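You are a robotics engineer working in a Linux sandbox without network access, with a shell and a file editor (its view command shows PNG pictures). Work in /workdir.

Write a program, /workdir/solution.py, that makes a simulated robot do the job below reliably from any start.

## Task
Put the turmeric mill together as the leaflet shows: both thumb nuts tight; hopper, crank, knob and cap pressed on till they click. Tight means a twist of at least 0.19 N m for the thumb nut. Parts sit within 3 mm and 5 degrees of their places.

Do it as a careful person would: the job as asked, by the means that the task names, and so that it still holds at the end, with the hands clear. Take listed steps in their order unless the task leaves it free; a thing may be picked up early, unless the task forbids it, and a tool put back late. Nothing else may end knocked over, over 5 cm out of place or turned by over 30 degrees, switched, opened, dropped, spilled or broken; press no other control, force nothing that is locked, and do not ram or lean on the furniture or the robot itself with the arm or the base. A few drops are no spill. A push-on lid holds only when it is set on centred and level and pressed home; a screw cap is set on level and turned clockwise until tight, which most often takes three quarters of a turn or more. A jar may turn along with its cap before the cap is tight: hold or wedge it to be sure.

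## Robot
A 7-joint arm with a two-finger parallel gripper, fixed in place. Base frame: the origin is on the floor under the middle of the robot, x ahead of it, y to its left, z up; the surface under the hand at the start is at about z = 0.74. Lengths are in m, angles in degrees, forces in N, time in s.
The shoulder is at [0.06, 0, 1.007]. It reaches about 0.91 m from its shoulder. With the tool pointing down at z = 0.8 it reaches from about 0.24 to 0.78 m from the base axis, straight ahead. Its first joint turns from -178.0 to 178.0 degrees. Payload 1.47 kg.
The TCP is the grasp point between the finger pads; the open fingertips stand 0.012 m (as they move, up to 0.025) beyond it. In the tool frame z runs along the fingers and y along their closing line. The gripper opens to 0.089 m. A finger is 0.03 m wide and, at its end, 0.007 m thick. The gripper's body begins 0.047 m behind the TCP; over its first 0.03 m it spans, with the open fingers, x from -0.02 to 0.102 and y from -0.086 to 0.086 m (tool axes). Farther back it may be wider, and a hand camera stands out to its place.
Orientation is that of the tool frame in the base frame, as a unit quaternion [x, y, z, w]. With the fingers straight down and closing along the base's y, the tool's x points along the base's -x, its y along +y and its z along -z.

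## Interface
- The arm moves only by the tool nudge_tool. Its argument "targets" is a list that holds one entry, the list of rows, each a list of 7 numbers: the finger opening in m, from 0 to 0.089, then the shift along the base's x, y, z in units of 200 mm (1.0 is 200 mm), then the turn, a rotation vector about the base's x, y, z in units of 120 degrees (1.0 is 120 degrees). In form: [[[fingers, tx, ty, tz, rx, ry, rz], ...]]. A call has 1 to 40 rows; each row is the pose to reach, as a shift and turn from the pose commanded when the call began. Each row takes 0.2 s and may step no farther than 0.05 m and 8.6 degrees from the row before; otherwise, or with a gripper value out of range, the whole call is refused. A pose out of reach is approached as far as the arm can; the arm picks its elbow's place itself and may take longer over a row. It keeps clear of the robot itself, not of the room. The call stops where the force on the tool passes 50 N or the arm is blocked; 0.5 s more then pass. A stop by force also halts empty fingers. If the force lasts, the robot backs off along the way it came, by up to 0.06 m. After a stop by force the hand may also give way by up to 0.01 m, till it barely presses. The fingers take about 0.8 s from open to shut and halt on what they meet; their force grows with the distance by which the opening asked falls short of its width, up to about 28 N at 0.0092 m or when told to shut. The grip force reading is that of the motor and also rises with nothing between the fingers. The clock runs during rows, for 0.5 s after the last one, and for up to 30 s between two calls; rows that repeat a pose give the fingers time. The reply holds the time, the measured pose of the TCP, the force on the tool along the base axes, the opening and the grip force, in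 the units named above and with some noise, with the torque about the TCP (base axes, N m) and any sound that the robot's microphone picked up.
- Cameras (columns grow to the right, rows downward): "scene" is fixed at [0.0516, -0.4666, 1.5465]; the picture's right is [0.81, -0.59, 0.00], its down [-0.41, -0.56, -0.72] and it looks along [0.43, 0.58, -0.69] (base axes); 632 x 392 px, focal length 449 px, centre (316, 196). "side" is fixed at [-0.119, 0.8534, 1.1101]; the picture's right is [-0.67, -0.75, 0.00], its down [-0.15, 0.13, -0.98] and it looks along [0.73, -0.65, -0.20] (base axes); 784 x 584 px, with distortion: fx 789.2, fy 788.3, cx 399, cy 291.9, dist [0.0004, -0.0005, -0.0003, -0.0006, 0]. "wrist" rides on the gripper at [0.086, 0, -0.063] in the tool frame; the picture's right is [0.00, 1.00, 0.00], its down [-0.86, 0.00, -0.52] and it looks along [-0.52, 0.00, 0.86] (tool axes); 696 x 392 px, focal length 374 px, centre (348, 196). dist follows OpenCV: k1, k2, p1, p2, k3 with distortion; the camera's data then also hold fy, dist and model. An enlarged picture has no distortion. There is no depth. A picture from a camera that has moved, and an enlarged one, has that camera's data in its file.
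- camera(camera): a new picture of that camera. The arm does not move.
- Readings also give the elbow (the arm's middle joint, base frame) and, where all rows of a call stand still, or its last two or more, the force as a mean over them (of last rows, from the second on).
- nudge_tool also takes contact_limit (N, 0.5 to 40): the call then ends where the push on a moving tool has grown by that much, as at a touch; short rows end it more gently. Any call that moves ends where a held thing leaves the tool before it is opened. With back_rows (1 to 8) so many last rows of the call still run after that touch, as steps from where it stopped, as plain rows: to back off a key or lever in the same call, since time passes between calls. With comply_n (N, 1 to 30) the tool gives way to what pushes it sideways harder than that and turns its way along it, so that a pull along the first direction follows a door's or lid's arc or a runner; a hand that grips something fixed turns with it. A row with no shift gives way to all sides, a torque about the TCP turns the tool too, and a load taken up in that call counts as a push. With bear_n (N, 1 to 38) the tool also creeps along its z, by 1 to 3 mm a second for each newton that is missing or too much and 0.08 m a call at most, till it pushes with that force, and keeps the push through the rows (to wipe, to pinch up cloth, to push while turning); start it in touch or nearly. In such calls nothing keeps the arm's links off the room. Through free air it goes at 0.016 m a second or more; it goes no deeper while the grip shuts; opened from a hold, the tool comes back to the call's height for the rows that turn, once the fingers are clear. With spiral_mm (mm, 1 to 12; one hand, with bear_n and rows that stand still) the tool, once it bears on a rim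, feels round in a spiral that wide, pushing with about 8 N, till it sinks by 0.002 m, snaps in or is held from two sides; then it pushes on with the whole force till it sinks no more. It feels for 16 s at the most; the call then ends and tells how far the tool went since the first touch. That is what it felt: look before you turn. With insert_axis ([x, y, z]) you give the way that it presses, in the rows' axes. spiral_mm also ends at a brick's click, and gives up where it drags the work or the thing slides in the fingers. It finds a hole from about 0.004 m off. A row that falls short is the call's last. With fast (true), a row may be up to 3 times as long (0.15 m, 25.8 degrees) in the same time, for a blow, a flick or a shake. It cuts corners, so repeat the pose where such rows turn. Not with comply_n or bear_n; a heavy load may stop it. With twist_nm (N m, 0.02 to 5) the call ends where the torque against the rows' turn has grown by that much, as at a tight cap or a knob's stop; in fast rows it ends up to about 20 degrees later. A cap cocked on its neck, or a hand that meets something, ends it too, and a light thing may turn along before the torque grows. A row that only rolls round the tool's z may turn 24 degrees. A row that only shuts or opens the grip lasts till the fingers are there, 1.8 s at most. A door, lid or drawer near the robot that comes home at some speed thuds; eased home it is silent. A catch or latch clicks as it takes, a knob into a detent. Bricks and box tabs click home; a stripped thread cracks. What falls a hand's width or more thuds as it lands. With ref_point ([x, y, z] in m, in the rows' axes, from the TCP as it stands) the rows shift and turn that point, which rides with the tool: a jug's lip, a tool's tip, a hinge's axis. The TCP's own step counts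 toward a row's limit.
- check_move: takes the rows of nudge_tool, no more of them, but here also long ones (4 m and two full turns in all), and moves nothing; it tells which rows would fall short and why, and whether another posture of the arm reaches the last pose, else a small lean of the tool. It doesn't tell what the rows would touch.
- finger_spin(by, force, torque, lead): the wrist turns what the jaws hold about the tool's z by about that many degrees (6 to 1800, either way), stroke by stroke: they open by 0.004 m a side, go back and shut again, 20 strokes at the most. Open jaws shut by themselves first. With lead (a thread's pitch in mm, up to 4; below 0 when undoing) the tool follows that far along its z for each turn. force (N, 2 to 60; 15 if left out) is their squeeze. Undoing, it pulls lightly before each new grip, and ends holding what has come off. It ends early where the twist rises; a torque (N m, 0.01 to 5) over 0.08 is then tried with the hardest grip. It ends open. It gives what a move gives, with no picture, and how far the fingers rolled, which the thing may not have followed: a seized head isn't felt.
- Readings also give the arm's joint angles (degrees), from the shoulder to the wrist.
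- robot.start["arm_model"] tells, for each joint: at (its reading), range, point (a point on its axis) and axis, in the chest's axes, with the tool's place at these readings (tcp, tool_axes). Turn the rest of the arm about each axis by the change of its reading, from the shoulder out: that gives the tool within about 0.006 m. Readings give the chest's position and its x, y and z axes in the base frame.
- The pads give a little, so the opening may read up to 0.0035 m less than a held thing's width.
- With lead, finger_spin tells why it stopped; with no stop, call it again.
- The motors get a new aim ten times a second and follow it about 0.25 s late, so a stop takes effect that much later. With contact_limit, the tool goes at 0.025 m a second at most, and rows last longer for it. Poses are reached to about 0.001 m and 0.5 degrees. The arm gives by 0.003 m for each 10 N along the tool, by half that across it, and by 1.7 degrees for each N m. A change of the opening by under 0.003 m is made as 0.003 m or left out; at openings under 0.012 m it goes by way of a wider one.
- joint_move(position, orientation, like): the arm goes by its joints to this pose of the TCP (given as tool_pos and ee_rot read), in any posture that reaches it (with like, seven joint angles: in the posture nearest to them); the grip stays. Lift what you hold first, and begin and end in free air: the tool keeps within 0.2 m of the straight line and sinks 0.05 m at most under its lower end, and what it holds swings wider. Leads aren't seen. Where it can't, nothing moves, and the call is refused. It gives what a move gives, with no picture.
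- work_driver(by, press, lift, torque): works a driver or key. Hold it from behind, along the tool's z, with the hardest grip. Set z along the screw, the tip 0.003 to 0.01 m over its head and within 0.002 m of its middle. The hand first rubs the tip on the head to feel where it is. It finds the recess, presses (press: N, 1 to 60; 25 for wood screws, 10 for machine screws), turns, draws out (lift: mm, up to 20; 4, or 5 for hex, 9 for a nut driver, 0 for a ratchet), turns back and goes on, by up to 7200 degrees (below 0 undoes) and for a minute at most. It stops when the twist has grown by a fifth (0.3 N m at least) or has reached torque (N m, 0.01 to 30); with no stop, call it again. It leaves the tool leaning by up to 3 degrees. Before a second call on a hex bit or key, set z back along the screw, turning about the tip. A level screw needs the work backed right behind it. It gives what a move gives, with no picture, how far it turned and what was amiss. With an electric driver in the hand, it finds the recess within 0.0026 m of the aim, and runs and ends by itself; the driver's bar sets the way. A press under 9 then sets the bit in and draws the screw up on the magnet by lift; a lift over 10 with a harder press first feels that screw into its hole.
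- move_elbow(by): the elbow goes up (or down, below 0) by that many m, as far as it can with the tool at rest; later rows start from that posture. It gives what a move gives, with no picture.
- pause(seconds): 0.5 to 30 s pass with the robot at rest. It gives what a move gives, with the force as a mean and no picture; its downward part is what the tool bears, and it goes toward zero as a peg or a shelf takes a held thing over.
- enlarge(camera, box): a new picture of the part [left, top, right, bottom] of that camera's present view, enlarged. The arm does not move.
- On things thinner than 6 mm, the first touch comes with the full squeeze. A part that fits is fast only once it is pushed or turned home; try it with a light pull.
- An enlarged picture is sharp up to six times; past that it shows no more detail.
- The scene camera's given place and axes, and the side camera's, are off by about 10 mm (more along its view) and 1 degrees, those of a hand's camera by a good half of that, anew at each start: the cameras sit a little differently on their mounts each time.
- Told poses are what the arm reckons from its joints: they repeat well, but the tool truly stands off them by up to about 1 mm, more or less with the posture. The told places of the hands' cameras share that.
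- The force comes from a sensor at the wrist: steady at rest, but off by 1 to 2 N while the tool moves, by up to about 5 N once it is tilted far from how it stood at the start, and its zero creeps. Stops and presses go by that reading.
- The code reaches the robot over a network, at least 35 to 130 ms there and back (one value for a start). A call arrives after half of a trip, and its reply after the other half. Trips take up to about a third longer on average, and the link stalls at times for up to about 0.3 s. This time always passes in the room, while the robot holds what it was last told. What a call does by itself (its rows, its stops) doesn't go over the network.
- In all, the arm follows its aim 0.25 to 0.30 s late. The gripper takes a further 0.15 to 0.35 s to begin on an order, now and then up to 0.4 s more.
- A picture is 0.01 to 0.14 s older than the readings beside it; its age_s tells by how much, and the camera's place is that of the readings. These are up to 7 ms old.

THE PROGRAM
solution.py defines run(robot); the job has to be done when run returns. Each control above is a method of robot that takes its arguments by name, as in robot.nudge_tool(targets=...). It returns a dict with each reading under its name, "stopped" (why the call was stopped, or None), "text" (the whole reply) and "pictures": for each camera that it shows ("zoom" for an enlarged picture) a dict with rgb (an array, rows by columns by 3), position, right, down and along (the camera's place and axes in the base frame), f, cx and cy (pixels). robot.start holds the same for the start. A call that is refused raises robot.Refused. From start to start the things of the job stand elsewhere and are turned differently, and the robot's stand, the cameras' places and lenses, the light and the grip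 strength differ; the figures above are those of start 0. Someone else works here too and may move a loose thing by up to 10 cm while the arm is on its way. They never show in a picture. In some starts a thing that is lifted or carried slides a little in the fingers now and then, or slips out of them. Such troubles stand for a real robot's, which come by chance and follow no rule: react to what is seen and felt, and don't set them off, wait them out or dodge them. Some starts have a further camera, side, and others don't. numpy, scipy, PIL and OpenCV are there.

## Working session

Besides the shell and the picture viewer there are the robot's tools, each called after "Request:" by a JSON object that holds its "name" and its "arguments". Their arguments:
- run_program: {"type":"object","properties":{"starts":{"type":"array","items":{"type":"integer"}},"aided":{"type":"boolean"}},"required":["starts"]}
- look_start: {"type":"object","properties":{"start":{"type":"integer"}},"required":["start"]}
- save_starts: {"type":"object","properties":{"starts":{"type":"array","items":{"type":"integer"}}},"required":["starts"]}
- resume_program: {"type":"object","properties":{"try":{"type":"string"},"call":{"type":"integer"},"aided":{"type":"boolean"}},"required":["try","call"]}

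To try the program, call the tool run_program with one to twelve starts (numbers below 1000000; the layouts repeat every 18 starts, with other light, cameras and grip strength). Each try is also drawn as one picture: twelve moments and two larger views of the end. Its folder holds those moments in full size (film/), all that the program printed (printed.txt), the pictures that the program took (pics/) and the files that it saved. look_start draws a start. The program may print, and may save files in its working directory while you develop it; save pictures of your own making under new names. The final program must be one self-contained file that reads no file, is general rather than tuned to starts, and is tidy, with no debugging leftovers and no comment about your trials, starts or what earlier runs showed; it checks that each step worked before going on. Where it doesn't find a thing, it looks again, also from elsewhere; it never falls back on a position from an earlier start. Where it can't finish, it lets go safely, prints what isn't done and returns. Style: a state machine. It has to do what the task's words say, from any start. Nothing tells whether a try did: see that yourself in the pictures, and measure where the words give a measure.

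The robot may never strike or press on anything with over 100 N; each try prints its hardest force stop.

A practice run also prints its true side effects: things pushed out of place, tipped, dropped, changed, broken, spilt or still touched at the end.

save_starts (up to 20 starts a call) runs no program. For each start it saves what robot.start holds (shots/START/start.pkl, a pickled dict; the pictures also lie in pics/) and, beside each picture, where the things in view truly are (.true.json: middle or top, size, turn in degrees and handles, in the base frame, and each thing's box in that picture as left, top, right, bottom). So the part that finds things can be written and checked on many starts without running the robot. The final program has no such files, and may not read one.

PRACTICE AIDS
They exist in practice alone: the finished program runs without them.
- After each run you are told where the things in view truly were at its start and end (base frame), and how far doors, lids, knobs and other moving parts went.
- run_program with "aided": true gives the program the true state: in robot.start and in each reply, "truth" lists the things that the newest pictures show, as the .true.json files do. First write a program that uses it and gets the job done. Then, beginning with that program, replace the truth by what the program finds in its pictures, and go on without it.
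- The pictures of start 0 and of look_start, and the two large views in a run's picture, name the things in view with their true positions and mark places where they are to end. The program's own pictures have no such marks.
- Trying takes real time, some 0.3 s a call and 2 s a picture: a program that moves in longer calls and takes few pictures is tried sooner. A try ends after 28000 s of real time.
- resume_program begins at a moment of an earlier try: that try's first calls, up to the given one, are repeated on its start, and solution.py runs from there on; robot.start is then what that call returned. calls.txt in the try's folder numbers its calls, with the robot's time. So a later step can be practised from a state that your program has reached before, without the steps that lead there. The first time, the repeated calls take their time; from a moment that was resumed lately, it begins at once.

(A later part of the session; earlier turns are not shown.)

Request:
{"name": "run_program", "arguments": {"starts": [94,95,96,97,98,99,100,101,102,103,104,105]}}

```text
start 94: the program ran to its end; ended at 1095 s after 508 calls; force stops 0; side effects: none; picture: runs/071_start94/film.png
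truly, at the start (base frame, m): catch scoop middle [0.717, 0.229, 0.757], turned 151.0 degrees; six-sided ring burr middle [0.607, 0.204, 0.757], turned 146.0 degrees; mill spindle middle [0.667, 0.39, 0.808], turned -85.0 degrees; brass spacer middle [0.462, 0.244, 0.746], turned -83.0 degrees; cone burr middle [0.451, 0.297, 0.753], turned -2.0 degrees; feed auger middle [0.624, -0.041, 0.75], turned -71.0 degrees; bearing bridge middle [0.851, -0.293, 0.745], turned -47.0 degrees; flanged bush middle [0.459, -0.15, 0.749], turned 167.0 degrees; fineness ring middle [0.644, -0.128, 0.745], turned 57.0 degrees; brass hopper middle [0.393, 0.158, 0.762], turned -131.0 degrees; thumb nut middle [0.727, 0.111, 0.747], turned 177.0 degrees; thumb nut middle [0.639, -0.339, 0.747], turned -22.0 degrees; mill crank middle [0.503, -0.072, 0.752], turned -90.0 degrees; crank knob middle [0.564, -0.036, 0.753], turned -161.0 degrees; red spindle cap middle [0.618, -0.197, 0.747], turned -65.0 degrees
truly, at the end (base frame, m): catch scoop middle [0.598, 0.075, 0.767], turned -90.0 degrees; six-sided ring burr middle [0.618, 0.075, 0.819], turned 151.0 degrees; mill spindle middle [0.619, 0.074, 0.861], turned -25.0 degrees; brass spacer middle [0.618, 0.075, 0.814], turned -73.0 degrees; cone burr middle [0.618, 0.075, 0.833], turned 70.0 degrees; feed auger middle [0.619, 0.075, 0.857], turned -38.0 degrees; bearing bridge middle [0.619, 0.075, 0.879], turned 90.0 degrees; flanged bush middle [0.619, 0.074, 0.884], turned -90.0 degrees; fineness ring middle [0.619, 0.074, 0.898], turned 154.0 degrees; brass hopper middle [0.618, 0.075, 0.842], turned -71.0 degrees; thumb nut middle [0.618, 0.125, 0.891], turned -130.0 degrees; thumb nut middle [0.618, 0.025, 0.891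], turned 79.0 degrees; mill crank middle [0.619, 0.042, 0.916], turned -91.0 degrees; crank knob middle [0.618, 0.007, 0.931], turned -125.0 degrees; red spindle cap middle [0.619, 0.073, 0.924], turned 39.0 degrees
! 1008 knob no clear way for the arm
The mill is put together.

start 95: the program ran to its end; ended at 1266 s after 608 calls; force stops 0; side effects: none; picture: runs/071_start95/film.png
truly, at the start (base frame, m): catch scoop middle [0.556, 0.185, 0.757], turned 114.0 degrees; six-sided ring burr middle [0.435, 0.008, 0.757], turned 66.0 degrees; mill spindle middle [0.554, 0.32, 0.808], turned -78.0 degrees; brass spacer middle [0.694, 0.202, 0.746], turned -8.0 degrees; cone burr middle [0.705, 0.285, 0.753], turned 64.0 degrees; feed auger middle [0.702, 0.072, 0.75], turned 151.0 degrees; bearing bridge middle [0.498, -0.248, 0.745], turned 65.0 degrees; flanged bush middle [0.506, 0.061, 0.749], turned 40.0 degrees; fineness ring middle [0.625, -0.113, 0.745], turned -65.0 degrees; brass hopper middle [0.767, -0.393, 0.762], turned -8.0 degrees; thumb nut middle [0.697, 0.15, 0.747], turned 142.0 degrees; thumb nut middle [0.709, -0.006, 0.747], turned -170.0 degrees; mill crank middle [0.773, -0.003, 0.752], turned 84.0 degrees; crank knob middle [0.642, -0.347, 0.753], turned -106.0 degrees; red spindle cap middle [0.691, -0.257, 0.747], turned 122.0 degrees
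truly, at the end (base frame, m): catch scoop middle [0.598, 0.025, 0.767], turned -90.0 degrees; six-sided ring burr middle [0.618, 0.025, 0.819], turned 149.0 degrees; mill spindle middle [0.618, 0.025, 0.861], turned -15.0 degrees; brass spacer middle [0.337, -0.053, 0.747], turned -132.0 degrees; cone burr middle [0.618, 0.025, 0.821], turned 99.0 degrees; feed auger middle [0.618, 0.025, 0.845], turned -114.0 degrees; bearing bridge middle [0.618, 0.026, 0.879], turned -90.0 degrees; flanged bush middle [0.618, 0.025, 0.884], turned 95.0 degrees; fineness ring middle [0.618, 0.025, 0.898], turned 107.0 degrees; brass hopper middle [0.618, 0.025, 0.842], turned 158.0 degrees; thumb nut middle [0.618, -0.025, 0.891], turned 83.0 degrees; thumb nut middle [0.618, 0.075, 0.891], turned -88.0 degrees; mill crank middle [0.618, -0.007, 0.916], turned -91.0 degrees; crank knob middle [0.617, -0.042, 0.931], turned 180.0 degrees; red spindle cap middle [0.618, 0.024, 0.924], turned -134.0 degrees
! 305 spacer the spacer does not go in
! 595 bridge the arm was stopped on its way (stopped in row 4: the held thing left 
The mill is put together.

start 96: the program ran to its end; ended at 1382 s after 669 calls; force stops 0; side effects: none; picture: runs/071_start96/film.png
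truly, at the start (base frame, m): catch scoop middle [0.456, 0.073, 0.757], turned 59.0 degrees; six-sided ring burr middle [0.629, 0.327, 0.757], turned -42.0 degrees; mill spindle middle [0.644, 0.194, 0.808], turned -97.0 degrees; brass spacer middle [0.703, 0.277, 0.746], turned -159.0 degrees; cone burr middle [0.574, 0.432, 0.753], turned -135.0 degrees; feed auger middle [0.728, 0.164, 0.75], turned -99.0 degrees; bearing bridge middle [0.517, -0.065, 0.745], turned -81.0 degrees; flanged bush middle [0.707, -0.147, 0.749], turned -80.0 degrees; fineness ring middle [0.683, -0.437, 0.745], turned -76.0 degrees; brass hopper middle [0.881, -0.098, 0.762], turned -23.0 degrees; thumb nut middle [0.769, -0.238, 0.747], turned 152.0 degrees; thumb nut middle [0.893, -0.223, 0.747], turned 53.0 degrees; mill crank middle [0.633, -0.145, 0.752], turned 81.0 degrees; crank knob middle [0.709, -0.32, 0.753], turned -29.0 degrees; red spindle cap middle [0.429, -0.164, 0.747], turned -123.0 degrees
truly, at the end (base frame, m): catch scoop middle [0.648, 0.025, 0.767], turned -90.0 degrees; six-sided ring burr middle [0.668, 0.025, 0.819], turned -30.0 degrees; mill spindle middle [0.668, 0.025, 0.861], turned -21.0 degrees; brass spacer middle [0.668, 0.025, 0.814], turned -42.0 degrees; cone burr middle [0.668, 0.025, 0.833], turned -89.0 degrees; feed auger middle [0.668, 0.025, 0.857], turned 35.0 degrees; bearing bridge middle [0.668, 0.025, 0.879], turned 90.0 degrees; flanged bush middle [0.668, 0.025, 0.884], turned 26.0 degrees; fineness ring middle [0.668, 0.025, 0.898], turned 45.0 degrees; brass hopper middle [0.668, 0.025, 0.842], turned 94.0 degrees; thumb nut middle [0.668, 0.075, 0.891], turned -126.0 degrees; thumb nut middle [0.668, -0.025, 0.891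], turned -35.0 degrees; mill crank middle [0.668, -0.007, 0.916], turned -91.0 degrees; crank knob middle [0.667, -0.042, 0.932], turned 43.0 degrees; red spindle cap middle [0.668, 0.025, 0.924], turned -67.0 degrees; spindle holder middle [0.644, 0.194, 0.755], turned -97.0 degrees
! 115 scoop the bridge slipped out of the fingers
! 238 spacer the arm was stopped on its way (stopped in row 19: the held thing left
! 1047 fineness ring the fineness ring slipped out of the fingers
! 1116 crank the arm was stopped on its way (stopped in row 6: the held thing left 
! 1205 cap the cap hangs askew in the fingers
! 1209 cap the arm was stopped on its way (stopped in row 14: the held thing left
The mill is put together.

start 97: the program ran to its end; ended at 1675 s after 767 calls; force stops 0; side effects: none; picture: runs/071_start97/film.png
truly, at the start (base frame, m): catch scoop middle [0.445, 0.01, 0.757], turned 115.0 degrees; six-sided ring burr middle [0.606, -0.061, 0.757], turned 78.0 degrees; mill spindle middle [0.572, 0.381, 0.808], turned -72.0 degrees; brass spacer middle [0.31, 0.258, 0.746], turned 126.0 degrees; cone burr middle [0.465, 0.298, 0.753], turned -156.0 degrees; feed auger middle [0.595, 0.554, 0.75], turned 166.0 degrees; bearing bridge middle [0.671, 0.242, 0.745], turned 96.0 degrees; flanged bush middle [0.712, -0.231, 0.749], turned 87.0 degrees; fineness ring middle [0.568, -0.252, 0.745], turned -66.0 degrees; brass hopper middle [0.556, -0.163, 0.762], turned 111.0 degrees; thumb nut middle [0.415, 0.228, 0.747], turned -5.0 degrees; thumb nut middle [0.544, -0.312, 0.747], turned 5.0 degrees; mill crank middle [0.437, -0.333, 0.752], turned -55.0 degrees; crank knob middle [0.42, -0.092, 0.753], turned -47.0 degrees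; red spindle cap middle [0.887, -0.127, 0.747], turned 109.0 degrees
truly, at the end (base frame, m): catch scoop middle [0.598, 0.075, 0.767], turned -90.0 degrees; six-sided ring burr middle [0.618, 0.075, 0.819], turned 90.0 degrees; mill spindle middle [0.618, 0.075, 0.861], turned -13.0 degrees; brass spacer middle [0.618, 0.075, 0.814], turned 159.0 degrees; cone burr middle [0.618, 0.075, 0.833], turned -102.0 degrees; feed auger middle [0.618, 0.075, 0.857], turned -155.0 degrees; bearing bridge middle [0.618, 0.075, 0.879], turned 90.0 degrees; flanged bush middle [0.618, 0.075, 0.884], turned -167.0 degrees; fineness ring middle [0.618, 0.075, 0.898], turned 53.0 degrees; brass hopper middle [0.618, 0.075, 0.842], turned -91.0 degrees; thumb nut middle [0.618, 0.125, 0.891], turned 37.0 degrees; thumb nut middle [0.618, 0.025, 0.891], turned 167.0 degrees; mill crank middle [0.618, 0.043, 0.916], turned -90.0 degrees; crank knob middle [0.618, 0.008, 0.931], turned 45.0 degrees; red spindle cap middle [0.618, 0.074, 0.924], turned -131.0 degrees
! 119 scoop the arm was stopped on its way (stopped in row 7: the held thing left 
! 166 scoop the arm was stopped on its way (stopped in row 21: the held thing left
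! 382 hopper the arm was stopped on its way (stopped in row 14: the held thing left
! 939 crank the arm was stopped on its way (stopped in row 7: the held thing left 
The mill is put together.

start 98: the program ran to its end; ended at 1006 s after 472 calls; force stops 0; side effects: none; picture: runs/071_start98/film.png
truly, at the start (base frame, m): catch scoop middle [0.493, 0.454, 0.757], turned -28.0 degrees; six-sided ring burr middle [0.693, 0.475, 0.757], turned 171.0 degrees; mill spindle middle [0.527, 0.319, 0.808], turned -121.0 degrees; brass spacer middle [0.438, 0.327, 0.746], turned 101.0 degrees; cone burr middle [0.481, 0.136, 0.753], turned -134.0 degrees; feed auger middle [0.378, 0.206, 0.75], turned 58.0 degrees; bearing bridge middle [0.353, -0.281, 0.745], turned -133.0 degrees; flanged bush middle [0.525, -0.257, 0.749], turned -84.0 degrees; fineness ring middle [0.496, -0.01, 0.745], turned -175.0 degrees; brass hopper middle [0.698, -0.184, 0.762], turned -169.0 degrees; thumb nut middle [0.643, -0.072, 0.747], turned -172.0 degrees; thumb nut middle [0.705, 0.147, 0.747], turned 124.0 degrees; mill crank middle [0.457, 0.072, 0.752], turned 14.0 degrees; crank knob middle [0.376, -0.089, 0.753], turned 61.0 degrees; red spindle cap middle [0.517, -0.108, 0.747], turned -161.0 degrees
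truly, at the end (base frame, m): catch scoop middle [0.598, 0.075, 0.767], turned -90.0 degrees; six-sided ring burr middle [0.618, 0.075, 0.819], turned -150.0 degrees; mill spindle middle [0.618, 0.075, 0.861], turned -62.0 degrees; brass spacer middle [0.618, 0.075, 0.814], turned -153.0 degrees; cone burr middle [0.618, 0.075, 0.833], turned -75.0 degrees; feed auger middle [0.618, 0.075, 0.857], turned 110.0 degrees; bearing bridge middle [0.618, 0.075, 0.879], turned 90.0 degrees; flanged bush middle [0.619, 0.075, 0.884], turned 40.0 degrees; fineness ring middle [0.619, 0.075, 0.898], turned -63.0 degrees; brass hopper middle [0.618, 0.075, 0.842], turned -65.0 degrees; thumb nut middle [0.618, 0.125, 0.891], turned -102.0 degrees; thumb nut middle [0.618, 0.025, 0.891], turned 146.0 degrees; mill crank middle [0.618, 0.043, 0.916], turned -91.0 degrees; crank knob middle [0.618, 0.008, 0.931], turned -166.0 degrees; red spindle cap middle [0.619, 0.074, 0.924], turned -57.0 degrees
The mill is put together.

start 99: the program ran to its end; ended at 1040 s after 500 calls; force stops 0; side effects: none; picture: runs/071_start99/film.png
truly, at the start (base frame, m): catch scoop middle [0.531, 0.39, 0.757], turned 42.0 degrees; six-sided ring burr middle [0.579, 0.568, 0.757], turned 111.0 degrees; mill spindle middle [0.691, 0.378, 0.808], turned -63.0 degrees; brass spacer middle [0.494, 0.296, 0.746], turned 11.0 degrees; cone burr middle [0.486, 0.209, 0.753], turned 86.0 degrees; feed auger middle [0.67, 0.172, 0.75], turned 172.0 degrees; bearing bridge middle [0.759, -0.136, 0.745], turned -100.0 degrees; flanged bush middle [0.554, -0.127, 0.749], turned 70.0 degrees; fineness ring middle [0.391, 0.073, 0.745], turned 73.0 degrees; brass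 hopper middle [0.724, -0.323, 0.762], turned -177.0 degrees; thumb nut middle [0.707, 0.093, 0.747], turned -123.0 degrees; thumb nut middle [0.657, -0.147, 0.747], turned 94.0 degrees; mill crank middle [0.484, 0.109, 0.752], turned 137.0 degrees; crank knob middle [0.599, -0.348, 0.753], turned -11.0 degrees; red spindle cap middle [0.575, -0.277, 0.747], turned 39.0 degrees
truly, at the end (base frame, m): catch scoop middle [0.598, 0.075, 0.767], turned -90.0 degrees; six-sided ring burr middle [0.618, 0.075, 0.819], turned 150.0 degrees; mill spindle middle [0.618, 0.074, 0.861], turned -4.0 degrees; brass spacer middle [0.618, 0.075, 0.814], turned 55.0 degrees; cone burr middle [0.618, 0.075, 0.833], turned 156.0 degrees; feed auger middle [0.618, 0.075, 0.857], turned -144.0 degrees; bearing bridge middle [0.618, 0.075, 0.879], turned 90.0 degrees; flanged bush middle [0.619, 0.074, 0.884], turned 180.0 degrees; fineness ring middle [0.619, 0.074, 0.898], turned 154.0 degrees; brass hopper middle [0.618, 0.075, 0.842], turned -58.0 degrees; thumb nut middle [0.618, 0.025, 0.891], turned -83.0 degrees; thumb nut middle [0.618, 0.125, 0.891], turned 180.0 degrees; mill crank middle [0.618, 0.042, 0.916], turned -91.0 degrees; crank knob middle [0.618, 0.008, 0.931], turned -178.0 degrees; red spindle cap middle [0.619, 0.074, 0.924], turned 158.0 degrees
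The mill is put together.

start 100: the program ran to its end; ended at 1143 s after 515 calls; force stops 0; side effects: none; picture: runs/071_start100/film.png
truly, at the start (base frame, m): catch scoop middle [0.554, 0.329, 0.757], turned 78.0 degrees; six-sided ring burr middle [0.436, 0.009, 0.757], turned 116.0 degrees; mill spindle middle [0.589, 0.109, 0.808], turned -82.0 degrees; brass spacer middle [0.529, 0.179, 0.746], turned 2.0 degrees; cone burr middle [0.683, 0.124, 0.753], turned 117.0 degrees; feed auger middle [0.664, 0.202, 0.75], turned 67.0 degrees; bearing bridge middle [0.4, -0.411, 0.745], turned 103.0 degrees; flanged bush middle [0.71, -0.168, 0.749], turned -165.0 degrees; fineness ring middle [0.511, -0.263, 0.745], turned -166.0 degrees; brass hopper middle [0.64, -0.446, 0.762], turned -155.0 degrees; thumb nut middle [0.794, -0.27, 0.747], turned -30.0 degrees; thumb nut middle [0.796, -0.073, 0.747], turned -128.0 degrees; mill crank middle [0.415, -0.138, 0.752], turned 81.0 degrees; crank knob middle [0.561, -0.153, 0.753], turned -5.0 degrees; red spindle cap middle [0.728, 0.015, 0.747], turned 5.0 degrees; spindle holder middle [0.589, 0.109, 0.755], turned -82.0 degrees
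truly, at the end (base frame, m): catch scoop middle [0.598, -0.025, 0.767], turned -90.0 degrees; six-sided ring burr middle [0.618, -0.025, 0.819], turned 30.0 degrees; mill spindle middle [0.618, -0.026, 0.861], turned 169.0 degrees; brass spacer middle [0.618, -0.025, 0.814], turned -78.0 degrees; cone burr middle [0.618, -0.025, 0.833], turned 22.0 degrees; feed auger middle [0.618, -0.025, 0.857], turned -36.0 degrees; bearing bridge middle [0.618, -0.026, 0.879], turned 90.0 degrees; flanged bush middle [0.618, -0.026, 0.884], turned 122.0 degrees; fineness ring middle [0.618, -0.026, 0.898], turned 136.0 degrees; brass hopper middle [0.618, -0.025, 0.842], turned 143.0 degrees; thumb nut middle [0.618, 0.025, 0.891], turned 57.0 degrees; thumb nut middle [0.618, -0.075, 0.891], turned 106.0 degrees; mill crank middle [0.618, -0.058, 0.916], turned -90.0 degrees; crank knob middle [0.618, -0.093, 0.931], turned -179.0 degrees; red spindle cap middle [0.619, -0.026, 0.924], turned -116.0 degrees; spindle holder middle [0.589, 0.109, 0.755], turned -82.0 degrees
The mill is put together.

start 101: the program ran to its end; ended at 1303 s after 664 calls; force stops 0; side effects: none; picture: runs/071_start101/film.png
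truly, at the start (base frame, m): catch scoop middle [0.537, 0.351, 0.757], turned -49.0 degrees; six-sided ring burr middle [0.371, 0.238, 0.757], turned -47.0 degrees; mill spindle middle [0.671, 0.305, 0.808], turned -57.0 degrees; brass spacer middle [0.694, 0.465, 0.746], turned -133.0 degrees; cone burr middle [0.431, 0.252, 0.753], turned 117.0 degrees; feed auger middle [0.777, 0.181, 0.75], turned 109.0 degrees; bearing bridge middle [0.48, -0.238, 0.745], turned 153.0 degrees; flanged bush middle [0.445, -0.006, 0.749], turned 96.0 degrees; fineness ring middle [0.543, -0.367, 0.745], turned 61.0 degrees; brass hopper middle [0.655, -0.118, 0.762], turned 44.0 degrees; thumb nut middle [0.78, -0.179, 0.747], turned -118.0 degrees; thumb nut middle [0.514, -0.004, 0.747], turned -176.0 degrees; mill crank middle [0.478, 0.047, 0.752], turned -8.0 degrees; crank knob middle [0.492, -0.065, 0.753], turned -151.0 degrees; red spindle cap middle [0.67, -0.264, 0.747], turned 79.0 degrees; lemon scent wick middle [0.538, -0.45, 0.758], turned -90.0 degrees
truly, at the end (base frame, m): catch scoop middle [0.598, 0.075, 0.767], turned -90.0 degrees; six-sided ring burr middle [0.618, 0.075, 0.819], turned -30.0 degrees; mill spindle middle [0.618, 0.074, 0.861], turned 3.0 degrees; brass spacer middle [0.618, 0.075, 0.814], turned -69.0 degrees; cone burr middle [0.618, 0.075, 0.833], turned 175.0 degrees; feed auger middle [0.618, 0.074, 0.857], turned 161.0 degrees; bearing bridge middle [0.618, 0.075, 0.879], turned -90.0 degrees; flanged bush middle [0.618, 0.074, 0.884], turned -174.0 degrees; fineness ring middle [0.617, 0.074, 0.898], turned -157.0 degrees; brass hopper middle [0.618, 0.075, 0.842], turned 151.0 degrees; thumb nut middle [0.618, 0.125,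 0.891], turned -50.0 degrees; thumb nut middle [0.618, 0.025, 0.891], turned -26.0 degrees; mill crank middle [0.617, 0.042, 0.916], turned -90.0 degrees; crank knob middle [0.492, -0.065, 0.753], turned -151.0 degrees; red spindle cap middle [0.5, -0.166, 0.749], turned 123.0 degrees; lemon scent wick middle [0.538, -0.45, 0.758], turned -90.0 degrees
! 835 crank the arm was stopped on its way (stopped in row 6: the held thing left 
! 862 crank the crank slipped out of the fingers
! 937 cap the arm was stopped on its way (stopped in row 11: the held thing left
! 1301 cap the cap could not be brought to its place
Stopped: the cap could not be brought to its place. Not done: cap, knob.

start 102: the program ran to its end; ended at 1058 s after 495 calls; force stops 0; side effects: none; picture: runs/071_start102/film.png
truly, at the start (base frame, m): catch scoop middle [0.469, 0.484, 0.757], turned -49.0 degrees; six-sided ring burr middle [0.684, 0.387, 0.757], turned 37.0 degrees; mill spindle middle [0.687, 0.285, 0.808], turned -74.0 degrees; brass spacer middle [0.482, 0.34, 0.746], turned -81.0 degrees; cone burr middle [0.71, 0.131, 0.753], turned -74.0 degrees; feed auger middle [0.562, 0.447, 0.75], turned -42.0 degrees; bearing bridge middle [0.46, 0.074, 0.745], turned -42.0 degrees; flanged bush middle [0.537, -0.031, 0.749], turned 121.0 degrees; fineness ring middle [0.478, -0.136, 0.745], turned -23.0 degrees; brass hopper middle [0.766, 0.048, 0.762], turned -103.0 degrees; thumb nut middle [0.538, 0.232, 0.747], turned 66.0 degrees; thumb nut middle [0.555, -0.127, 0.747], turned 41.0 degrees; mill crank middle [0.674, -0.174, 0.752], turned 24.0 degrees; crank knob middle [0.785, -0.064, 0.753], turned -56.0 degrees; red spindle cap middle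 [0.759, -0.142, 0.747], turned 153.0 degrees
truly, at the end (base frame, m): catch scoop middle [0.598, 0.125, 0.767], turned -90.0 degrees; six-sided ring burr middle [0.618, 0.125, 0.819], turned 90.0 degrees; mill spindle middle [0.618, 0.125, 0.861], turned -15.0 degrees; brass spacer middle [0.618, 0.125, 0.814], turned -26.0 degrees; cone burr middle [0.618, 0.125, 0.833], turned 47.0 degrees; feed auger middle [0.618, 0.125, 0.857], turned 2.0 degrees; bearing bridge middle [0.618, 0.125, 0.879], turned 90.0 degrees; flanged bush middle [0.618, 0.125, 0.884], turned -150.0 degrees; fineness ring middle [0.618, 0.125, 0.898], turned 83.0 degrees; brass hopper middle [0.618, 0.125, 0.842], turned -27.0 degrees; thumb nut middle [0.618, 0.175, 0.891], turned 100.0 degrees; thumb nut middle [0.618, 0.075, 0.891], turned 123.0 degrees; mill crank middle [0.618, 0.093, 0.916], turned -90.0 degrees; crank knob middle [0.618, 0.058, 0.931], turned 21.0 degrees; red spindle cap middle [0.618, 0.124, 0.924], turned -117.0 degrees; spindle holder middle [0.687, 0.286, 0.755], turned -74.0 degrees
The mill is put together.

start 103: the program ran to its end; ended at 1173 s after 556 calls; force stops 0; side effects: none; picture: runs/071_start103/film.png
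truly, at the start (base frame, m): catch scoop middle [0.585, 0.337, 0.757], turned -94.0 degrees; six-sided ring burr middle [0.437, 0.397, 0.757], turned 160.0 degrees; mill spindle middle [0.73, 0.274, 0.808], turned -85.0 degrees; brass spacer middle [0.652, 0.164, 0.746], turned -45.0 degrees; cone burr middle [0.699, 0.368, 0.753], turned 112.0 degrees; feed auger middle [0.565, 0.024, 0.75], turned 8.0 degrees; bearing bridge middle [0.634, -0.306, 0.745], turned 118.0 degrees; flanged bush middle [0.797, -0.015, 0.749], turned 155.0 degrees; fineness ring middle [0.847, -0.171, 0.745], turned -110.0 degrees; brass hopper middle [0.494, -0.098, 0.762], turned 15.0 degrees; thumb nut middle [0.784, 0.07, 0.747], turned 125.0 degrees; thumb nut middle [0.582, -0.099, 0.747], turned 48.0 degrees; mill crank middle [0.668, -0.127, 0.752], turned 78.0 degrees; crank knob middle [0.622, -0.426, 0.753], turned -10.0 degrees; red spindle cap middle [0.422, -0.218, 0.747], turned -74.0 degrees
truly, at the end (base frame, m): catch scoop middle [0.648, 0.025, 0.767], turned -90.0 degrees; six-sided ring burr middle [0.668, 0.025, 0.819], turned 149.0 degrees; mill spindle middle [0.668, 0.025, 0.861], turned -10.0 degrees; brass spacer middle [0.668, 0.025, 0.814], turned 0.0 degrees; cone burr middle [0.668, 0.025, 0.833], turned 162.0 degrees; feed auger middle [0.668, 0.025, 0.857], turned 79.0 degrees; bearing bridge middle [0.668, 0.025, 0.879], turned -90.0 degrees; flanged bush middle [0.668, 0.025, 0.884], turned -90.0 degrees; fineness ring middle [0.668, 0.024, 0.898], turned 6.0 degrees; brass hopper middle [0.668, 0.025, 0.842], turned 119.0 degrees; thumb nut middle [0.668, -0.025, 0.891], turned -15.0 degrees; thumb nut middle [0.668, 0.075, 0.891], turned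 130.0 degrees; mill crank middle [0.668, -0.008, 0.916], turned -91.0 degrees; crank knob middle [0.668, -0.042, 0.931], turned -128.0 degrees; red spindle cap middle [0.668, 0.024, 0.924], turned 46.0 degrees
! 1029 knob the arm was stopped on its way (stopped in row 22: the held thing left
The mill is put together.

start 104: the program ran to its end; ended at 1064 s after 502 calls; force stops 1, the hardest at 68 N; side effects: none; picture: runs/071_start104/film.png
truly, at the start (base frame, m): catch scoop middle [0.49, 0.404, 0.757], turned -176.0 degrees; six-sided ring burr middle [0.451, 0.249, 0.757], turned -149.0 degrees; mill spindle middle [0.681, 0.439, 0.808], turned -84.0 degrees; brass spacer middle [0.595, 0.41, 0.746], turned 53.0 degrees; cone burr middle [0.715, 0.28, 0.753], turned 13.0 degrees; feed auger middle [0.53, 0.299, 0.75], turned 3.0 degrees; bearing bridge middle [0.721, -0.313, 0.745], turned 51.0 degrees; flanged bush middle [0.532, 0.073, 0.749], turned 12.0 degrees; fineness ring middle [0.464, -0.004, 0.745], turned 31.0 degrees; brass hopper middle [0.531, -0.161, 0.762], turned -52.0 degrees; thumb nut middle [0.723, 0.09, 0.747], turned -20.0 degrees; thumb nut middle [0.41, 0.099, 0.747], turned -69.0 degrees; mill crank middle [0.757, -0.031, 0.752], turned 84.0 degrees; crank knob middle [0.665, -0.038, 0.753], turned 91.0 degrees; red spindle cap middle [0.462, -0.282, 0.747], turned 153.0 degrees
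truly, at the end (base frame, m): catch scoop middle [0.598, 0.125, 0.767], turned -90.0 degrees; six-sided ring burr middle [0.618, 0.125, 0.819], turned -151.0 degrees; mill spindle middle [0.618, 0.125, 0.86], turned -26.0 degrees; brass spacer middle [0.618, 0.125, 0.814], turned 112.0 degrees; cone burr middle [0.618, 0.125, 0.833], turned 72.0 degrees; feed auger middle [0.618, 0.125, 0.857], turned 70.0 degrees; bearing bridge middle [0.618, 0.126, 0.879], turned 90.0 degrees; flanged bush middle [0.618, 0.125, 0.884], turned 23.0 degrees; fineness ring middle [0.618, 0.125, 0.898], turned 122.0 degrees; brass hopper middle [0.618, 0.125, 0.842], turned 52.0 degrees; thumb nut middle [0.618, 0.175, 0.891], turned 71.0 degrees; thumb nut middle [0.618, 0.075, 0.891], turned -12.0 degrees; mill crank middle [0.618, 0.094, 0.917], turned -91.0 degrees; crank knob middle [0.617, 0.059, 0.933], turned -119.0 degrees; red spindle cap middle [0.618, 0.125, 0.925], turned -90.0 degrees
! 980 knob the arm was stopped on its way (the force on the tool passed its limit
The mill is put together.

start 105: the program ran to its end; ended at 1033 s after 486 calls; force stops 0; side effects: none; picture: runs/071_start105/film.png
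truly, at the start (base frame, m): catch scoop middle [0.679, 0.02, 0.757], turned 29.0 degrees; six-sided ring burr middle [0.649, 0.367, 0.757], turned -83.0 degrees; mill spindle middle [0.667, 0.482, 0.808], turned -115.0 degrees; brass spacer middle [0.542, 0.453, 0.746], turned 65.0 degrees; cone burr middle [0.72, 0.384, 0.753], turned 72.0 degrees; feed auger middle [0.49, 0.243, 0.75], turned -5.0 degrees; bearing bridge middle [0.498, 0.032, 0.745], turned -168.0 degrees; flanged bush middle [0.549, 0.109, 0.749], turned -80.0 degrees; fineness ring middle [0.574, -0.103, 0.745], turned -115.0 degrees; brass hopper middle [0.775, 0.231, 0.762], turned 89.0 degrees; thumb nut middle [0.566, 0.197, 0.747], turned 81.0 degrees; thumb nut middle [0.516, -0.244, 0.747], turned -87.0 degrees; mill crank middle [0.395, 0.159, 0.752], turned 140.0 degrees; crank knob middle [0.701, -0.15, 0.753], turned -82.0 degrees; red spindle cap middle [0.493, -0.131, 0.747], turned -170.0 degrees
truly, at the end (base frame, m): catch scoop middle [0.648, 0.175, 0.767], turned -90.0 degrees; six-sided ring burr middle [0.668, 0.175, 0.819], turned -30.0 degrees; mill spindle middle [0.668, 0.175, 0.861], turned -70.0 degrees; brass spacer middle [0.668, 0.175, 0.814], turned 138.0 degrees; cone burr middle [0.668, 0.175, 0.833], turned 129.0 degrees; feed auger middle [0.668, 0.175, 0.857], turned 56.0 degrees; bearing bridge middle [0.668, 0.175, 0.879], turned -90.0 degrees; flanged bush middle [0.668, 0.175, 0.884], turned -65.0 degrees; fineness ring middle [0.668, 0.175, 0.898], turned -9.0 degrees; brass hopper middle [0.668, 0.175, 0.842], turned 163.0 degrees; thumb nut middle [0.668, 0.225, 0.891], turned 99.0 degrees; thumb nut middle [0.668, 0.125, 0.891], turned 1.0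 degrees; mill crank middle [0.668, 0.143, 0.916], turned -90.0 degrees; crank knob middle [0.669, 0.108, 0.932], turned -14.0 degrees; red spindle cap middle [0.668, 0.174, 0.924], turned -64.0 degrees
The mill is put together.
```

```bash
cd /workdir && cp dev/solution_047_clean.py solution.py; sed -n '/== pick spacer/,/== pick auger/p' runs/071_start95/log.txt | cut -c1-170 | head -90
```

```text
== pick spacer #129 t 202.9 [0.693, 0.202, 0.741] tilt 0 lean 0 cost 0.94 seat
  found [0.19 0.07 0.01] [0. 0. 0.] 0.89 s018
   #137 nudge_ 5 t 214.0 [-176.2   76.6    2.1] F [-0.6 -0.2  0. ] w 31.6  
  lower_in spacer #139 t 217.0
  route 1 20 z 107 cpu 0.09
  inhand [-0.4  -0.21 -0.  ] [-0. -0. -0.] 0.85  [  0.8  -0.1 199.2] s019
  sight [  0.13   0.13 184.84] [0.72, 0.31] s020
   #145 nudge_ 6 t 225.0 [ -0.6  -0.3 175.8] F [-0.1  0.3  0.6] w 15.5 stopped in row 5: the force on the tool changed by as much a 
   #146 nudge_ 6 t 226.1 [ -0.5   0.7 175.7] F [-1.7  1.1  0.4] w 15.5 stopped in row 3: the force on the tool changed by as much a 
  route 1 6 z 222 cpu 0.03
  inhand [-0.27  0.    0.  ] [-0. -0.  0.] 0.83  [  1.5   0.1 201.7] s021
  sight [ -0.1    0.   184.78] [0.73, 0.42] s022
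   #153 nudge_ 6 t 232.7 [ -0.1   0.1 175.6] F [-0.1  0.7  0.6] w 15.5 stopped in row 6: the force on the tool changed by as much a 
   #154 nudge_ 6 t 233.8 [ -0.2   0.2 175.5] F [0.  1.1 0.2] w 15.5 stopped in row 3: the force on the tool changed by as much a 
   #155 nudge_ 9 2.5 t 250.9 [  0.3   0.1 174.1] F [-0.7  2.8  8.4] w 14.9  
   #156 nudge_ 6 t 252.1 [  0.    1.  173.8] F [-0.6  0.8 -0.4] w 14.9 stopped in row 3: the force on the tool changed by as much a 
  route 1 6 z 222 cpu 0.02
  inhand [0.07 0.04 0.84] [ -0.  -15.1  -0. ] 0.8  [  1.8  -0.1 204.3] s023
  sight [ -0.15   0.09 184.83] [0.7, 0.42] s024
   #163 nudge_ 6 t 259.4 [  0.7   1.4 174.1] F [-0.5 -0.2  0.2] w 14.9 stopped in row 6: the force on the tool changed by as much a 
   #164 nudge_ 6 t 260.6 [ -0.3   0.5 174.1] F [-0.4 -0.2  0.3] w 14.9 stopped in row 3: the force on the tool changed by as much a 
   #165 nudge_ 9 2.5 t 277.8 [ -1.4   1.2 174.2] F [-0.4  0.1  7.8] w 14.9  
   #166 nudge_ 6 t 278.9 [ -1.9   3.5 173.4] F [-0.6 -0.2 -0.2] w 14.9 stopped in row 3: the force on the tool changed by as much a 
  route 1 6 z 223 cpu 0.03
  inhand [0.22 0.   0.  ] [0. 0. 0.] 0.82  [ -0.1  -0.2 208.6] s025
  sight [ -0.38   0.13 185.15] [0.67, 0.46] s026
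   #173 nudge_ 6 t 286.3 [ -0.1   0.8 173.3] F [-0.1  0.7  0.3] w 14.9 stopped in row 7: the force on the tool changed by as much a 
   #174 nudge_ 6 t 287.4 [ -0.8  -0.6 173.5] F [-0.3 -0.1  0.2] w 14.9 stopped in row 3: the force on the tool changed by as much a 
   #175 nudge_ 9 2.5 t 304.6 [ -0.2  -0.5 173.3] F [-0.1  2.6  7.7] w 14.9  
   #176 nudge_ 6 t 305.6 [ -0.4  -1.8 173.2] F [0.2 2.3 0. ] w 14.9 stopped in row 2: the force on the tool changed by as much a 
!! recover the spacer does not go in #176 305.6 [ -0.4  -1.8 173.2]
  put_back spacer #176 t 305.6
   #177 nudge_ 15 t 307.6 [  1.5  -2.3 198.9] F [-0.8  0.4 -0.5] w 14.9  
  set_down spacer #177 t 307.6
  route 1 21 z 227 cpu 0.07
  inhand [ 0.08  0.02 -0.35] [-0. -5. -0.] 0.85  [-174.3   75.4   15.5] s027
   #180 nudge_ 2 t 314.4 [-173.7   75.5    2.5] F [-0.6  0.1 -0.3] w 14.9 stopped in row 5: the force on the tool changed by as much a 
  study spacer #190 [0.693, 0.202, 0.747] tilt 0 -> 0  0.76 s028
== pick spacer #190 t 326.1 [0.693, 0.202, 0.741] tilt 0 lean 0 cost 0.93 seat
  found [-0.06  0.07 -0.02] [0. 0. 0.] 0.89 s029
   #197 nudge_ 5 t 338.2 [-176.5   76.6    2.4] F [-0.5  0.  -0.5] w 32.5  
   #199 nudge_ 10 t 342.9 [-176.9   76.8   55.5] F [-0.6  0.  -0.4] w 14.9  
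  lower_in spacer #199 t 342.9
  route 1 20 z 107 cpu 0.08
  inhand [-0.19 -0.18  0.  ] [ 0.  -0.1 -0. ] 0.85  [  0.4  -0.8 198.9] s030
  sight [  0.02   0.15 184.97] [0.73, 0.42] s031
   #205 nudge_ 6 t 351.1 [ -1.2   0.1 176.1] F [0.2 1.8 0.2] w 14.9 stopped in row 6: the force on the tool changed by as much a 
   #206 nudge_ 6 t 352.2 [ -1.1  -0.2 176.2] F [0.  3.1 0.6] w 14.9 stopped in row 3: the force on the tool changed by as much a 
  route 1 6 z 223 cpu 0.02
  inhand [-0.03 -0.01 -0.  ] [ 0.  -0.1 -0. ] 0.85  [  2.1   0.7 201.8] s032
  sight [ -0.08  -0.14 184.98] [0.74, 0.36] s033
   #213 nudge_ 6 t 358.2 [  2.3   0.6 184.6] F [-0.3  0.   0.3] w 14.9 stopped in row 3: the force on the tool changed by as much a 
   #214 nudge_ 6 t 359.4 [ -0.3   0.1 184.6] F [-0.2 -0.3 -0.4] w 14.9 stopped in row 3: the force on the tool changed by as much a 
   #215 nudge_ 9 2.5 t 377.4 [ -3.2  -1.3 175.3] F [-0.9 -0.3  7.1] w 14.9  
   #216 nudge_ 6 t 378.6 [ -2.9  -0.2 172.7] F [-0.8 -0.1 -0.8] w 14.9 stopped in row 3: the force on the tool changed by as much a 
  route 1 6 z 223 cpu 0.02
  inhand [0.   0.13 5.33] [ 0.  -5.4 -0. ] 0.64  [  0.5   0.3 200.4] s034
  sight [  0.12  -0.11 184.93] [0.74, 0.38] s035
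   #223 nudge_ 6 t 386.1 [ -0.2   0.6 170.1] F [-0.5  0.   0.6] w 14.9 stopped in row 8: the force on the tool changed by as much a 
   #224 nudge_ 6 t 387.3 [  0.3   0.3 170. ] F [-0.8 -0.1 -0.2] w 14.9 stopped in row 3: the force on the tool changed by as much a 
   #225 nudge_ 9 2.5 t 405.1 [ -0.6  -1.  161.1] F [-1.3  7.9  8.6] w 14.9  
   #226 nudge_ 6 t 406.1 [ -0.3  -0.9 160.6] F [-0.5  1.2 -0.4] w 14.9 stopped in row 3: the force on the tool changed by as much a 
  route 1 6 z 228 cpu 0.02
  inhand [ 1.01  0.04 -0.  ] [-0.  0. -0.] 0.59  [ -1.1   0.1 209. ] s036
  sight [  7.92  -0.26 185.08] [0.7, 0.56] s037
   #233 nudge_ 6 t 413.4 [  8.6   0.1 180.9] F [-0.2  0.2  0.3] w 14.9 stopped in row 5: the force on the tool changed by as much a 
   #234 nudge_ 6 t 414.5 [  9.6   0.4 180.6] F [-0.2  0.1  0.2] w 14.9 stopped in row 3: the force on the tool changed by as much a 
   #235 nudge_ 9 2.5 t 423.7 [ 16.   -1.  103.9] F [-0.5  0.   0.7] w 14.9 stopped in row 3: it sank and bears again, or is held from t 
   #236 nudge_ 6 t 425.1 [ 15.8  -0.5 120.4] F [-0.5  0.1 -0.8] w 14.9  
  measure spacer 1 [0.34 0.23 0.  ] [ 0. -0. -0.] 0.92 s038
== pick cone burr #242 t 431.4 [0.704, 0.284, 0.741] tilt 0 lean 0 cost 0.84 seat
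  found [-0.07 -0.06 -0.14] [0. 0. 0.] 0.86 s039
   #249 nudge_ 5 t 441.4 [-260.3   87.7   17.1] F [-0.7 -0.1 -0.4] w 31.9  
  lower_in cone burr #251 t 444.4
  route 1 23 z 98 cpu 0.09
  inhand [-0.11 -0.17  0.  ] [-0.  0. -0.] 0.87  [  0.1  -0.5 213.2] s040
  sight [  0.33   0.49 184.95] [0.74, 0.74] s041
   #257 nudge_ 6 t 456.4 [  0.1   0.4 104.7] F [-0.6  0.1 -0.6] w 16.1  
  measure cone burr 1 [-0.29  0.33  0.  ] [-0.  0. -0.] 0.62 s042
== pick auger #263 t 462.6 [0.701, 0.072, 0.741] tilt 0 lean 0 cost 0.71 seat
```

```bash
cd /workdir && sed -n '/== pick knob/,$p' runs/071_start104/log.txt | cut -c1-220 | head -30; echo; grep -B8 -A2 "no clear way" runs/071_start94/log.txt | cut -c1-260; grep -c ELBOW runs/071_*/log.txt | tr '\n' ' ' | sed 's/runs.071_start//g;s/.log.txt//g'; grep "REFUSED\|REPLAN" runs/071_*/log.txt | cut -c1-220
```

```text
== pick knob #419 t 943.9 [0.664, -0.019, 0.753] tilt 90 lean -35 cost 4.25 [ 0.65 -0.06  0.74]
  found [ 0.09 -0.09 -0.08] [-0.  -0.  -0.2] 0.9 s067
   #426 nudge_ 5 t 958.0 [161.2  47.   13.7] F [-0.5  0.5 -0.4] w 41.6  
  set_down knob #428 t 961.0
  route 4 25 z 74 cpu 0.19
  inhand [-0.1  -0.03 -0.12] [0.  0.4 0. ] 0.91  [187.8  28.   14.7] s068
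   #431 nudge_ 2 t 968.9 [187.6  28.4   0.9] F [1.8 1.  0.5] w 26.0 stopped in row 5: the force on the tool changed by as much a 
  ELBOW [ 72.8  44.  -84.7 136.6 -40.9 -17.3  85.8] -> [ 56.1  27.7 -45.4 131.2  64.6 -22.7 -19. ] nominal [  -2.36    8.07    0.    128.05 -108.18   23.65  126.41] 2.5 (np.float64(0.00022360679775002262), np.float64(0.1
  again: real [ 56.1  27.7 -45.4 131.2  64.6 -22.7 -19. ] nominal [  -2.36    8.07    0.    128.05 -108.18   23.65  126.41] end [ 0.74 16.35  0.   87.7  15.45 76.32 86.7 ] gap 32.05 -2.47 z 0.92
  ELBOW [ 68.5  30.4 -59.3 127.4  81.4 -14.8 -34. ] -> [ 52.6  22.8 -40.6 124.9  84.5 -24.3 -43.3] nominal [  -2.78    4.46    0.    128.34 -101.06   22.5   118.35] 1.2 (np.float64(0.000447213595500008), np.float64(0.0))
   #438 joint_ t 980.4 [ 37.6  67.9 157.7] F [ 0.8 -0.4  1.1] w 35.1 the force on the tool passed its limit at 68 N (the readings {'heard': 'pop, pop'}
!! recover the arm was stopped on its way (the force on the tool passed its limit at 68 N (the readings are from after the stop); the commanded pose is now the measured one) #438 980.4 [ 37.6  67.9 157.7]
  follow crank True [ -1.23  -0.66 164.  ] -0.3 s069
== pick knob #443 t 986.0 [0.647, -0.062, 0.74] tilt 0 lean 0 cost 0.44 seat
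  found [0.1  0.   0.06] [0. 0. 0.] 0.88 s070
   #450 nudge_ 5 t 995.6 [186.6  28.4  18. ] F [-0.4  0.3  0.4] w 41.6  
  lower_in knob #452 t 998.7
  route 3 29 z 153 cpu 0.14
  inhand [-0.2  -0.07 -0.  ] [ 0.   0.1 -0. ] 0.95  [ 65.2  -1.4 210.1] s071
  sight [ 66.71  -1.74 187.99] [0.73, 0.81] s072
   #458 nudge_ 6 t 1008.5 [ 66.3  -1.  175.1] F [-0.3  0.4  3.4] w 25.6  
  measure knob 1 [ 3.49 -0.32  0.  ] [ 0.2 -0.   0. ] 0.66 s073
  measure knob 2 [ 1.15 -0.27  3.24] [ 0.1  0.2 -0. ] 0.87 s074
  press knob #467 t 1019.6
   #471 nudge_ 3 t 1026.0 [ 66.1  -1.1 213. ] F [-0.3  0.4  1.6] w 0.0  
   #472 nudge_ t 1027.6 [ 66.8  -2.4 209.5] F [-0.2 -0.7  4.8] w 0.0  
   #473 nudge_ t 1028.8 [ 67.9  -3.  207.9] F [ 0.1 -1.3  7.3] w 0.0  
   #474 nudge_ t 1030.0 [ 68.1  -3.8 207.4] F [ 0.3 -2.1  9.7] w 0.0  
   #475 nudge_ t 1031.2 [ 68.8  -4.3 206.1] F [ 0.2 -2.3 12.7] w 0.0  
   #476 nudge_ t 1032.4 [ 70.3  -4.1 204.8] F [ 0.2 -3.9 14.8] w 0.0  {'heard': 'snap'}

   #434 nudge_ 5 t 989.1 [153.4 -32.   13.9] F [-0.1 -0.4 -0.4] w 42.5  
  set_down knob #436 t 992.1
  route 1 21 z 74 cpu 0.08
  inhand [ 0.31 -0.27 -0.22] [-0.  0. -0.] 0.83  [158.  -35.7  15.6] s069
   #439 nudge_ 2 t 998.8 [158.5 -35.2   1.8] F [ 0.6 -0.4  0.7] w 26.0 stopped in row 5: the force on the tool changed by as much a 
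  ELBOW [ 73.5  69.1 -87.9 147.7 -42.1 -40.7 102.4] -> [ 43.7  25.9 -34.7 148.5  38.8 -38.4   6.4] nominal [  -4.21    6.67    0.    139.1  -129.07   27.36  147.96] 2.3 (np.float64(0.00036055512754644387), np.float64(0.0)) None
  again: real [ 43.7  25.9 -34.7 148.5  38.8 -38.4   6.4] nominal [  -4.21    6.67    0.    139.1  -129.07   27.36  147.96] end [-5.04 14.68  0.   88.38 15.24 78.73 81.57] gap 31.31 -18.67 z 0.86
  again: real [ 55.9  14.9 -44.3 146.3  56.1 -32.2 -15.4] nominal [  -6.08   -2.22    0.    139.71 -116.66   21.85  132.73] end [-5.04 14.68  0.   88.38 15.24 78.73 81.57] gap 33.94 -14.9 z 0.92
!! recover no clear way for the arm #445 1008.1 [158.4 -36.3 195.2]
  follow crank True [  0.88   0.07 164.  ] -0.2 s070
== pick knob #449 t 1014.0 [0.583, -0.083, 0.74] tilt 0 lean 0 cost 0.52 seat
100:2 101:0 102:1 103:7 104:3 105:4 94:2 95:4 96:7 97:1 98:0 99:3 
```

```bash
cd /workdir && ls dev/*.py | head -80 && wc -l dev/p*.py && cat dev/build.py && cat dev/ed.py
```

```text
dev/build.py
dev/ed.py
dev/fake.py
dev/judge.py
dev/lib0.py
dev/m_mill.py
dev/m_parts.py
dev/meas.py
dev/mont.py
dev/p0_head.py
dev/p1_shapes.py
dev/p2_parts.py
dev/p3_vision.py
dev/p4_arm.py
dev/p5_plan.py
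dev/p6_bench.py
dev/p7_hand.py
dev/p8_job.py
dev/sm.py
dev/solution_047_clean.py
dev/t_a.py
dev/t_cover.py
dev/t_cover2.py
dev/t_cover3.py
dev/t_dim.py
dev/t_dim2.py
dev/t_exam.py
dev/t_find.py
dev/t_hit.py
dev/t_hit2.py
dev/t_j6.py
dev/t_j6b.py
dev/t_leaf.py
dev/t_look.py
dev/t_out.py
dev/t_parts.py
dev/t_peg.py
dev/t_plan.py
dev/t_rec.py
dev/t_rec2.py
dev/t_sc.py
dev/t_state.py
dev/t_stock.py
dev/t_study.py
dev/t_sup.py
dev/t_why.py
dev/x_askew.py
dev/x_blind.py
dev/x_corner.py
dev/x_dev.py
dev/x_drag.py
dev/x_drop.py
dev/x_e1.py
dev/x_e2.py
dev/x_lib.py
dev/x_stop.py
dev/x_survey.py
dev/x_swing.py
dev/x_t.py
dev/x_toss.py
dev/x_views.py
dev/x_views2.py
   107 dev/p0_head.py
   176 dev/p1_shapes.py
   234 dev/p2_parts.py
   320 dev/p3_vision.py
   192 dev/p4_arm.py
   388 dev/p5_plan.py
   422 dev/p6_bench.py
   113 dev/p7_hand.py
   603 dev/p8_job.py
  2555 total
import glob,sys,re,pickle,base64,zlib
def source(extra=()):
    return ''.join(open(f).read() for f in sorted(glob.glob('/workdir/dev/p[0-9]*_*.py'))+list(extra))
if __name__=='__main__':
    a=sys.argv[1:]; tail=''
    if '--resume' in a:   # --resume runs/NNN_startS CALL : state saved at or before that call
        i=a.index('--resume'); d,n=a[i+1],int(a[i+2]); a=a[:i]
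        S=pickle.load(open(d+'/state.pkl','rb'))['states']; k=max(k for k in S if k<=n); st=S[k]; print('state of call',k,'todo',st['todo'])
        if 'start' not in st:
            s=pickle.load(open('/workdir/shots/0/start.pkl','rb')); st['start']={n:s[n] for n in('arm_model','chest position')}
        st['call']=n; st['exact']=k==n
        tail='\nRESUME=%r\n'%base64.b64encode(zlib.compress(pickle.dumps(st))).decode()
    open('/workdir/solution.py','w').write(source(a)+tail)
def sub(f,a,b,n=1):
    f='/workdir/dev/'+f; s=open(f).read(); assert s.count(a)>=1,(f,a); open(f,'w').write(s.replace(a,b) if n==0 else s.replace(a,b,n))
def cut(f,a,b,new):
    f='/workdir/dev/'+f; s=open(f).read(); i=s.index(a); j=s.index(b,i) if b else len(s); open(f,'w').write(s[:i]+new+s[j:])
P0,P1,P2,P3,P4,P5,P6,P7,P8,X='p0_head.py p1_shapes.py p2_parts.py p3_vision.py p4_arm.py p5_plan.py p6_bench.py p7_hand.py p8_job.py x_dev.py'.split()
```

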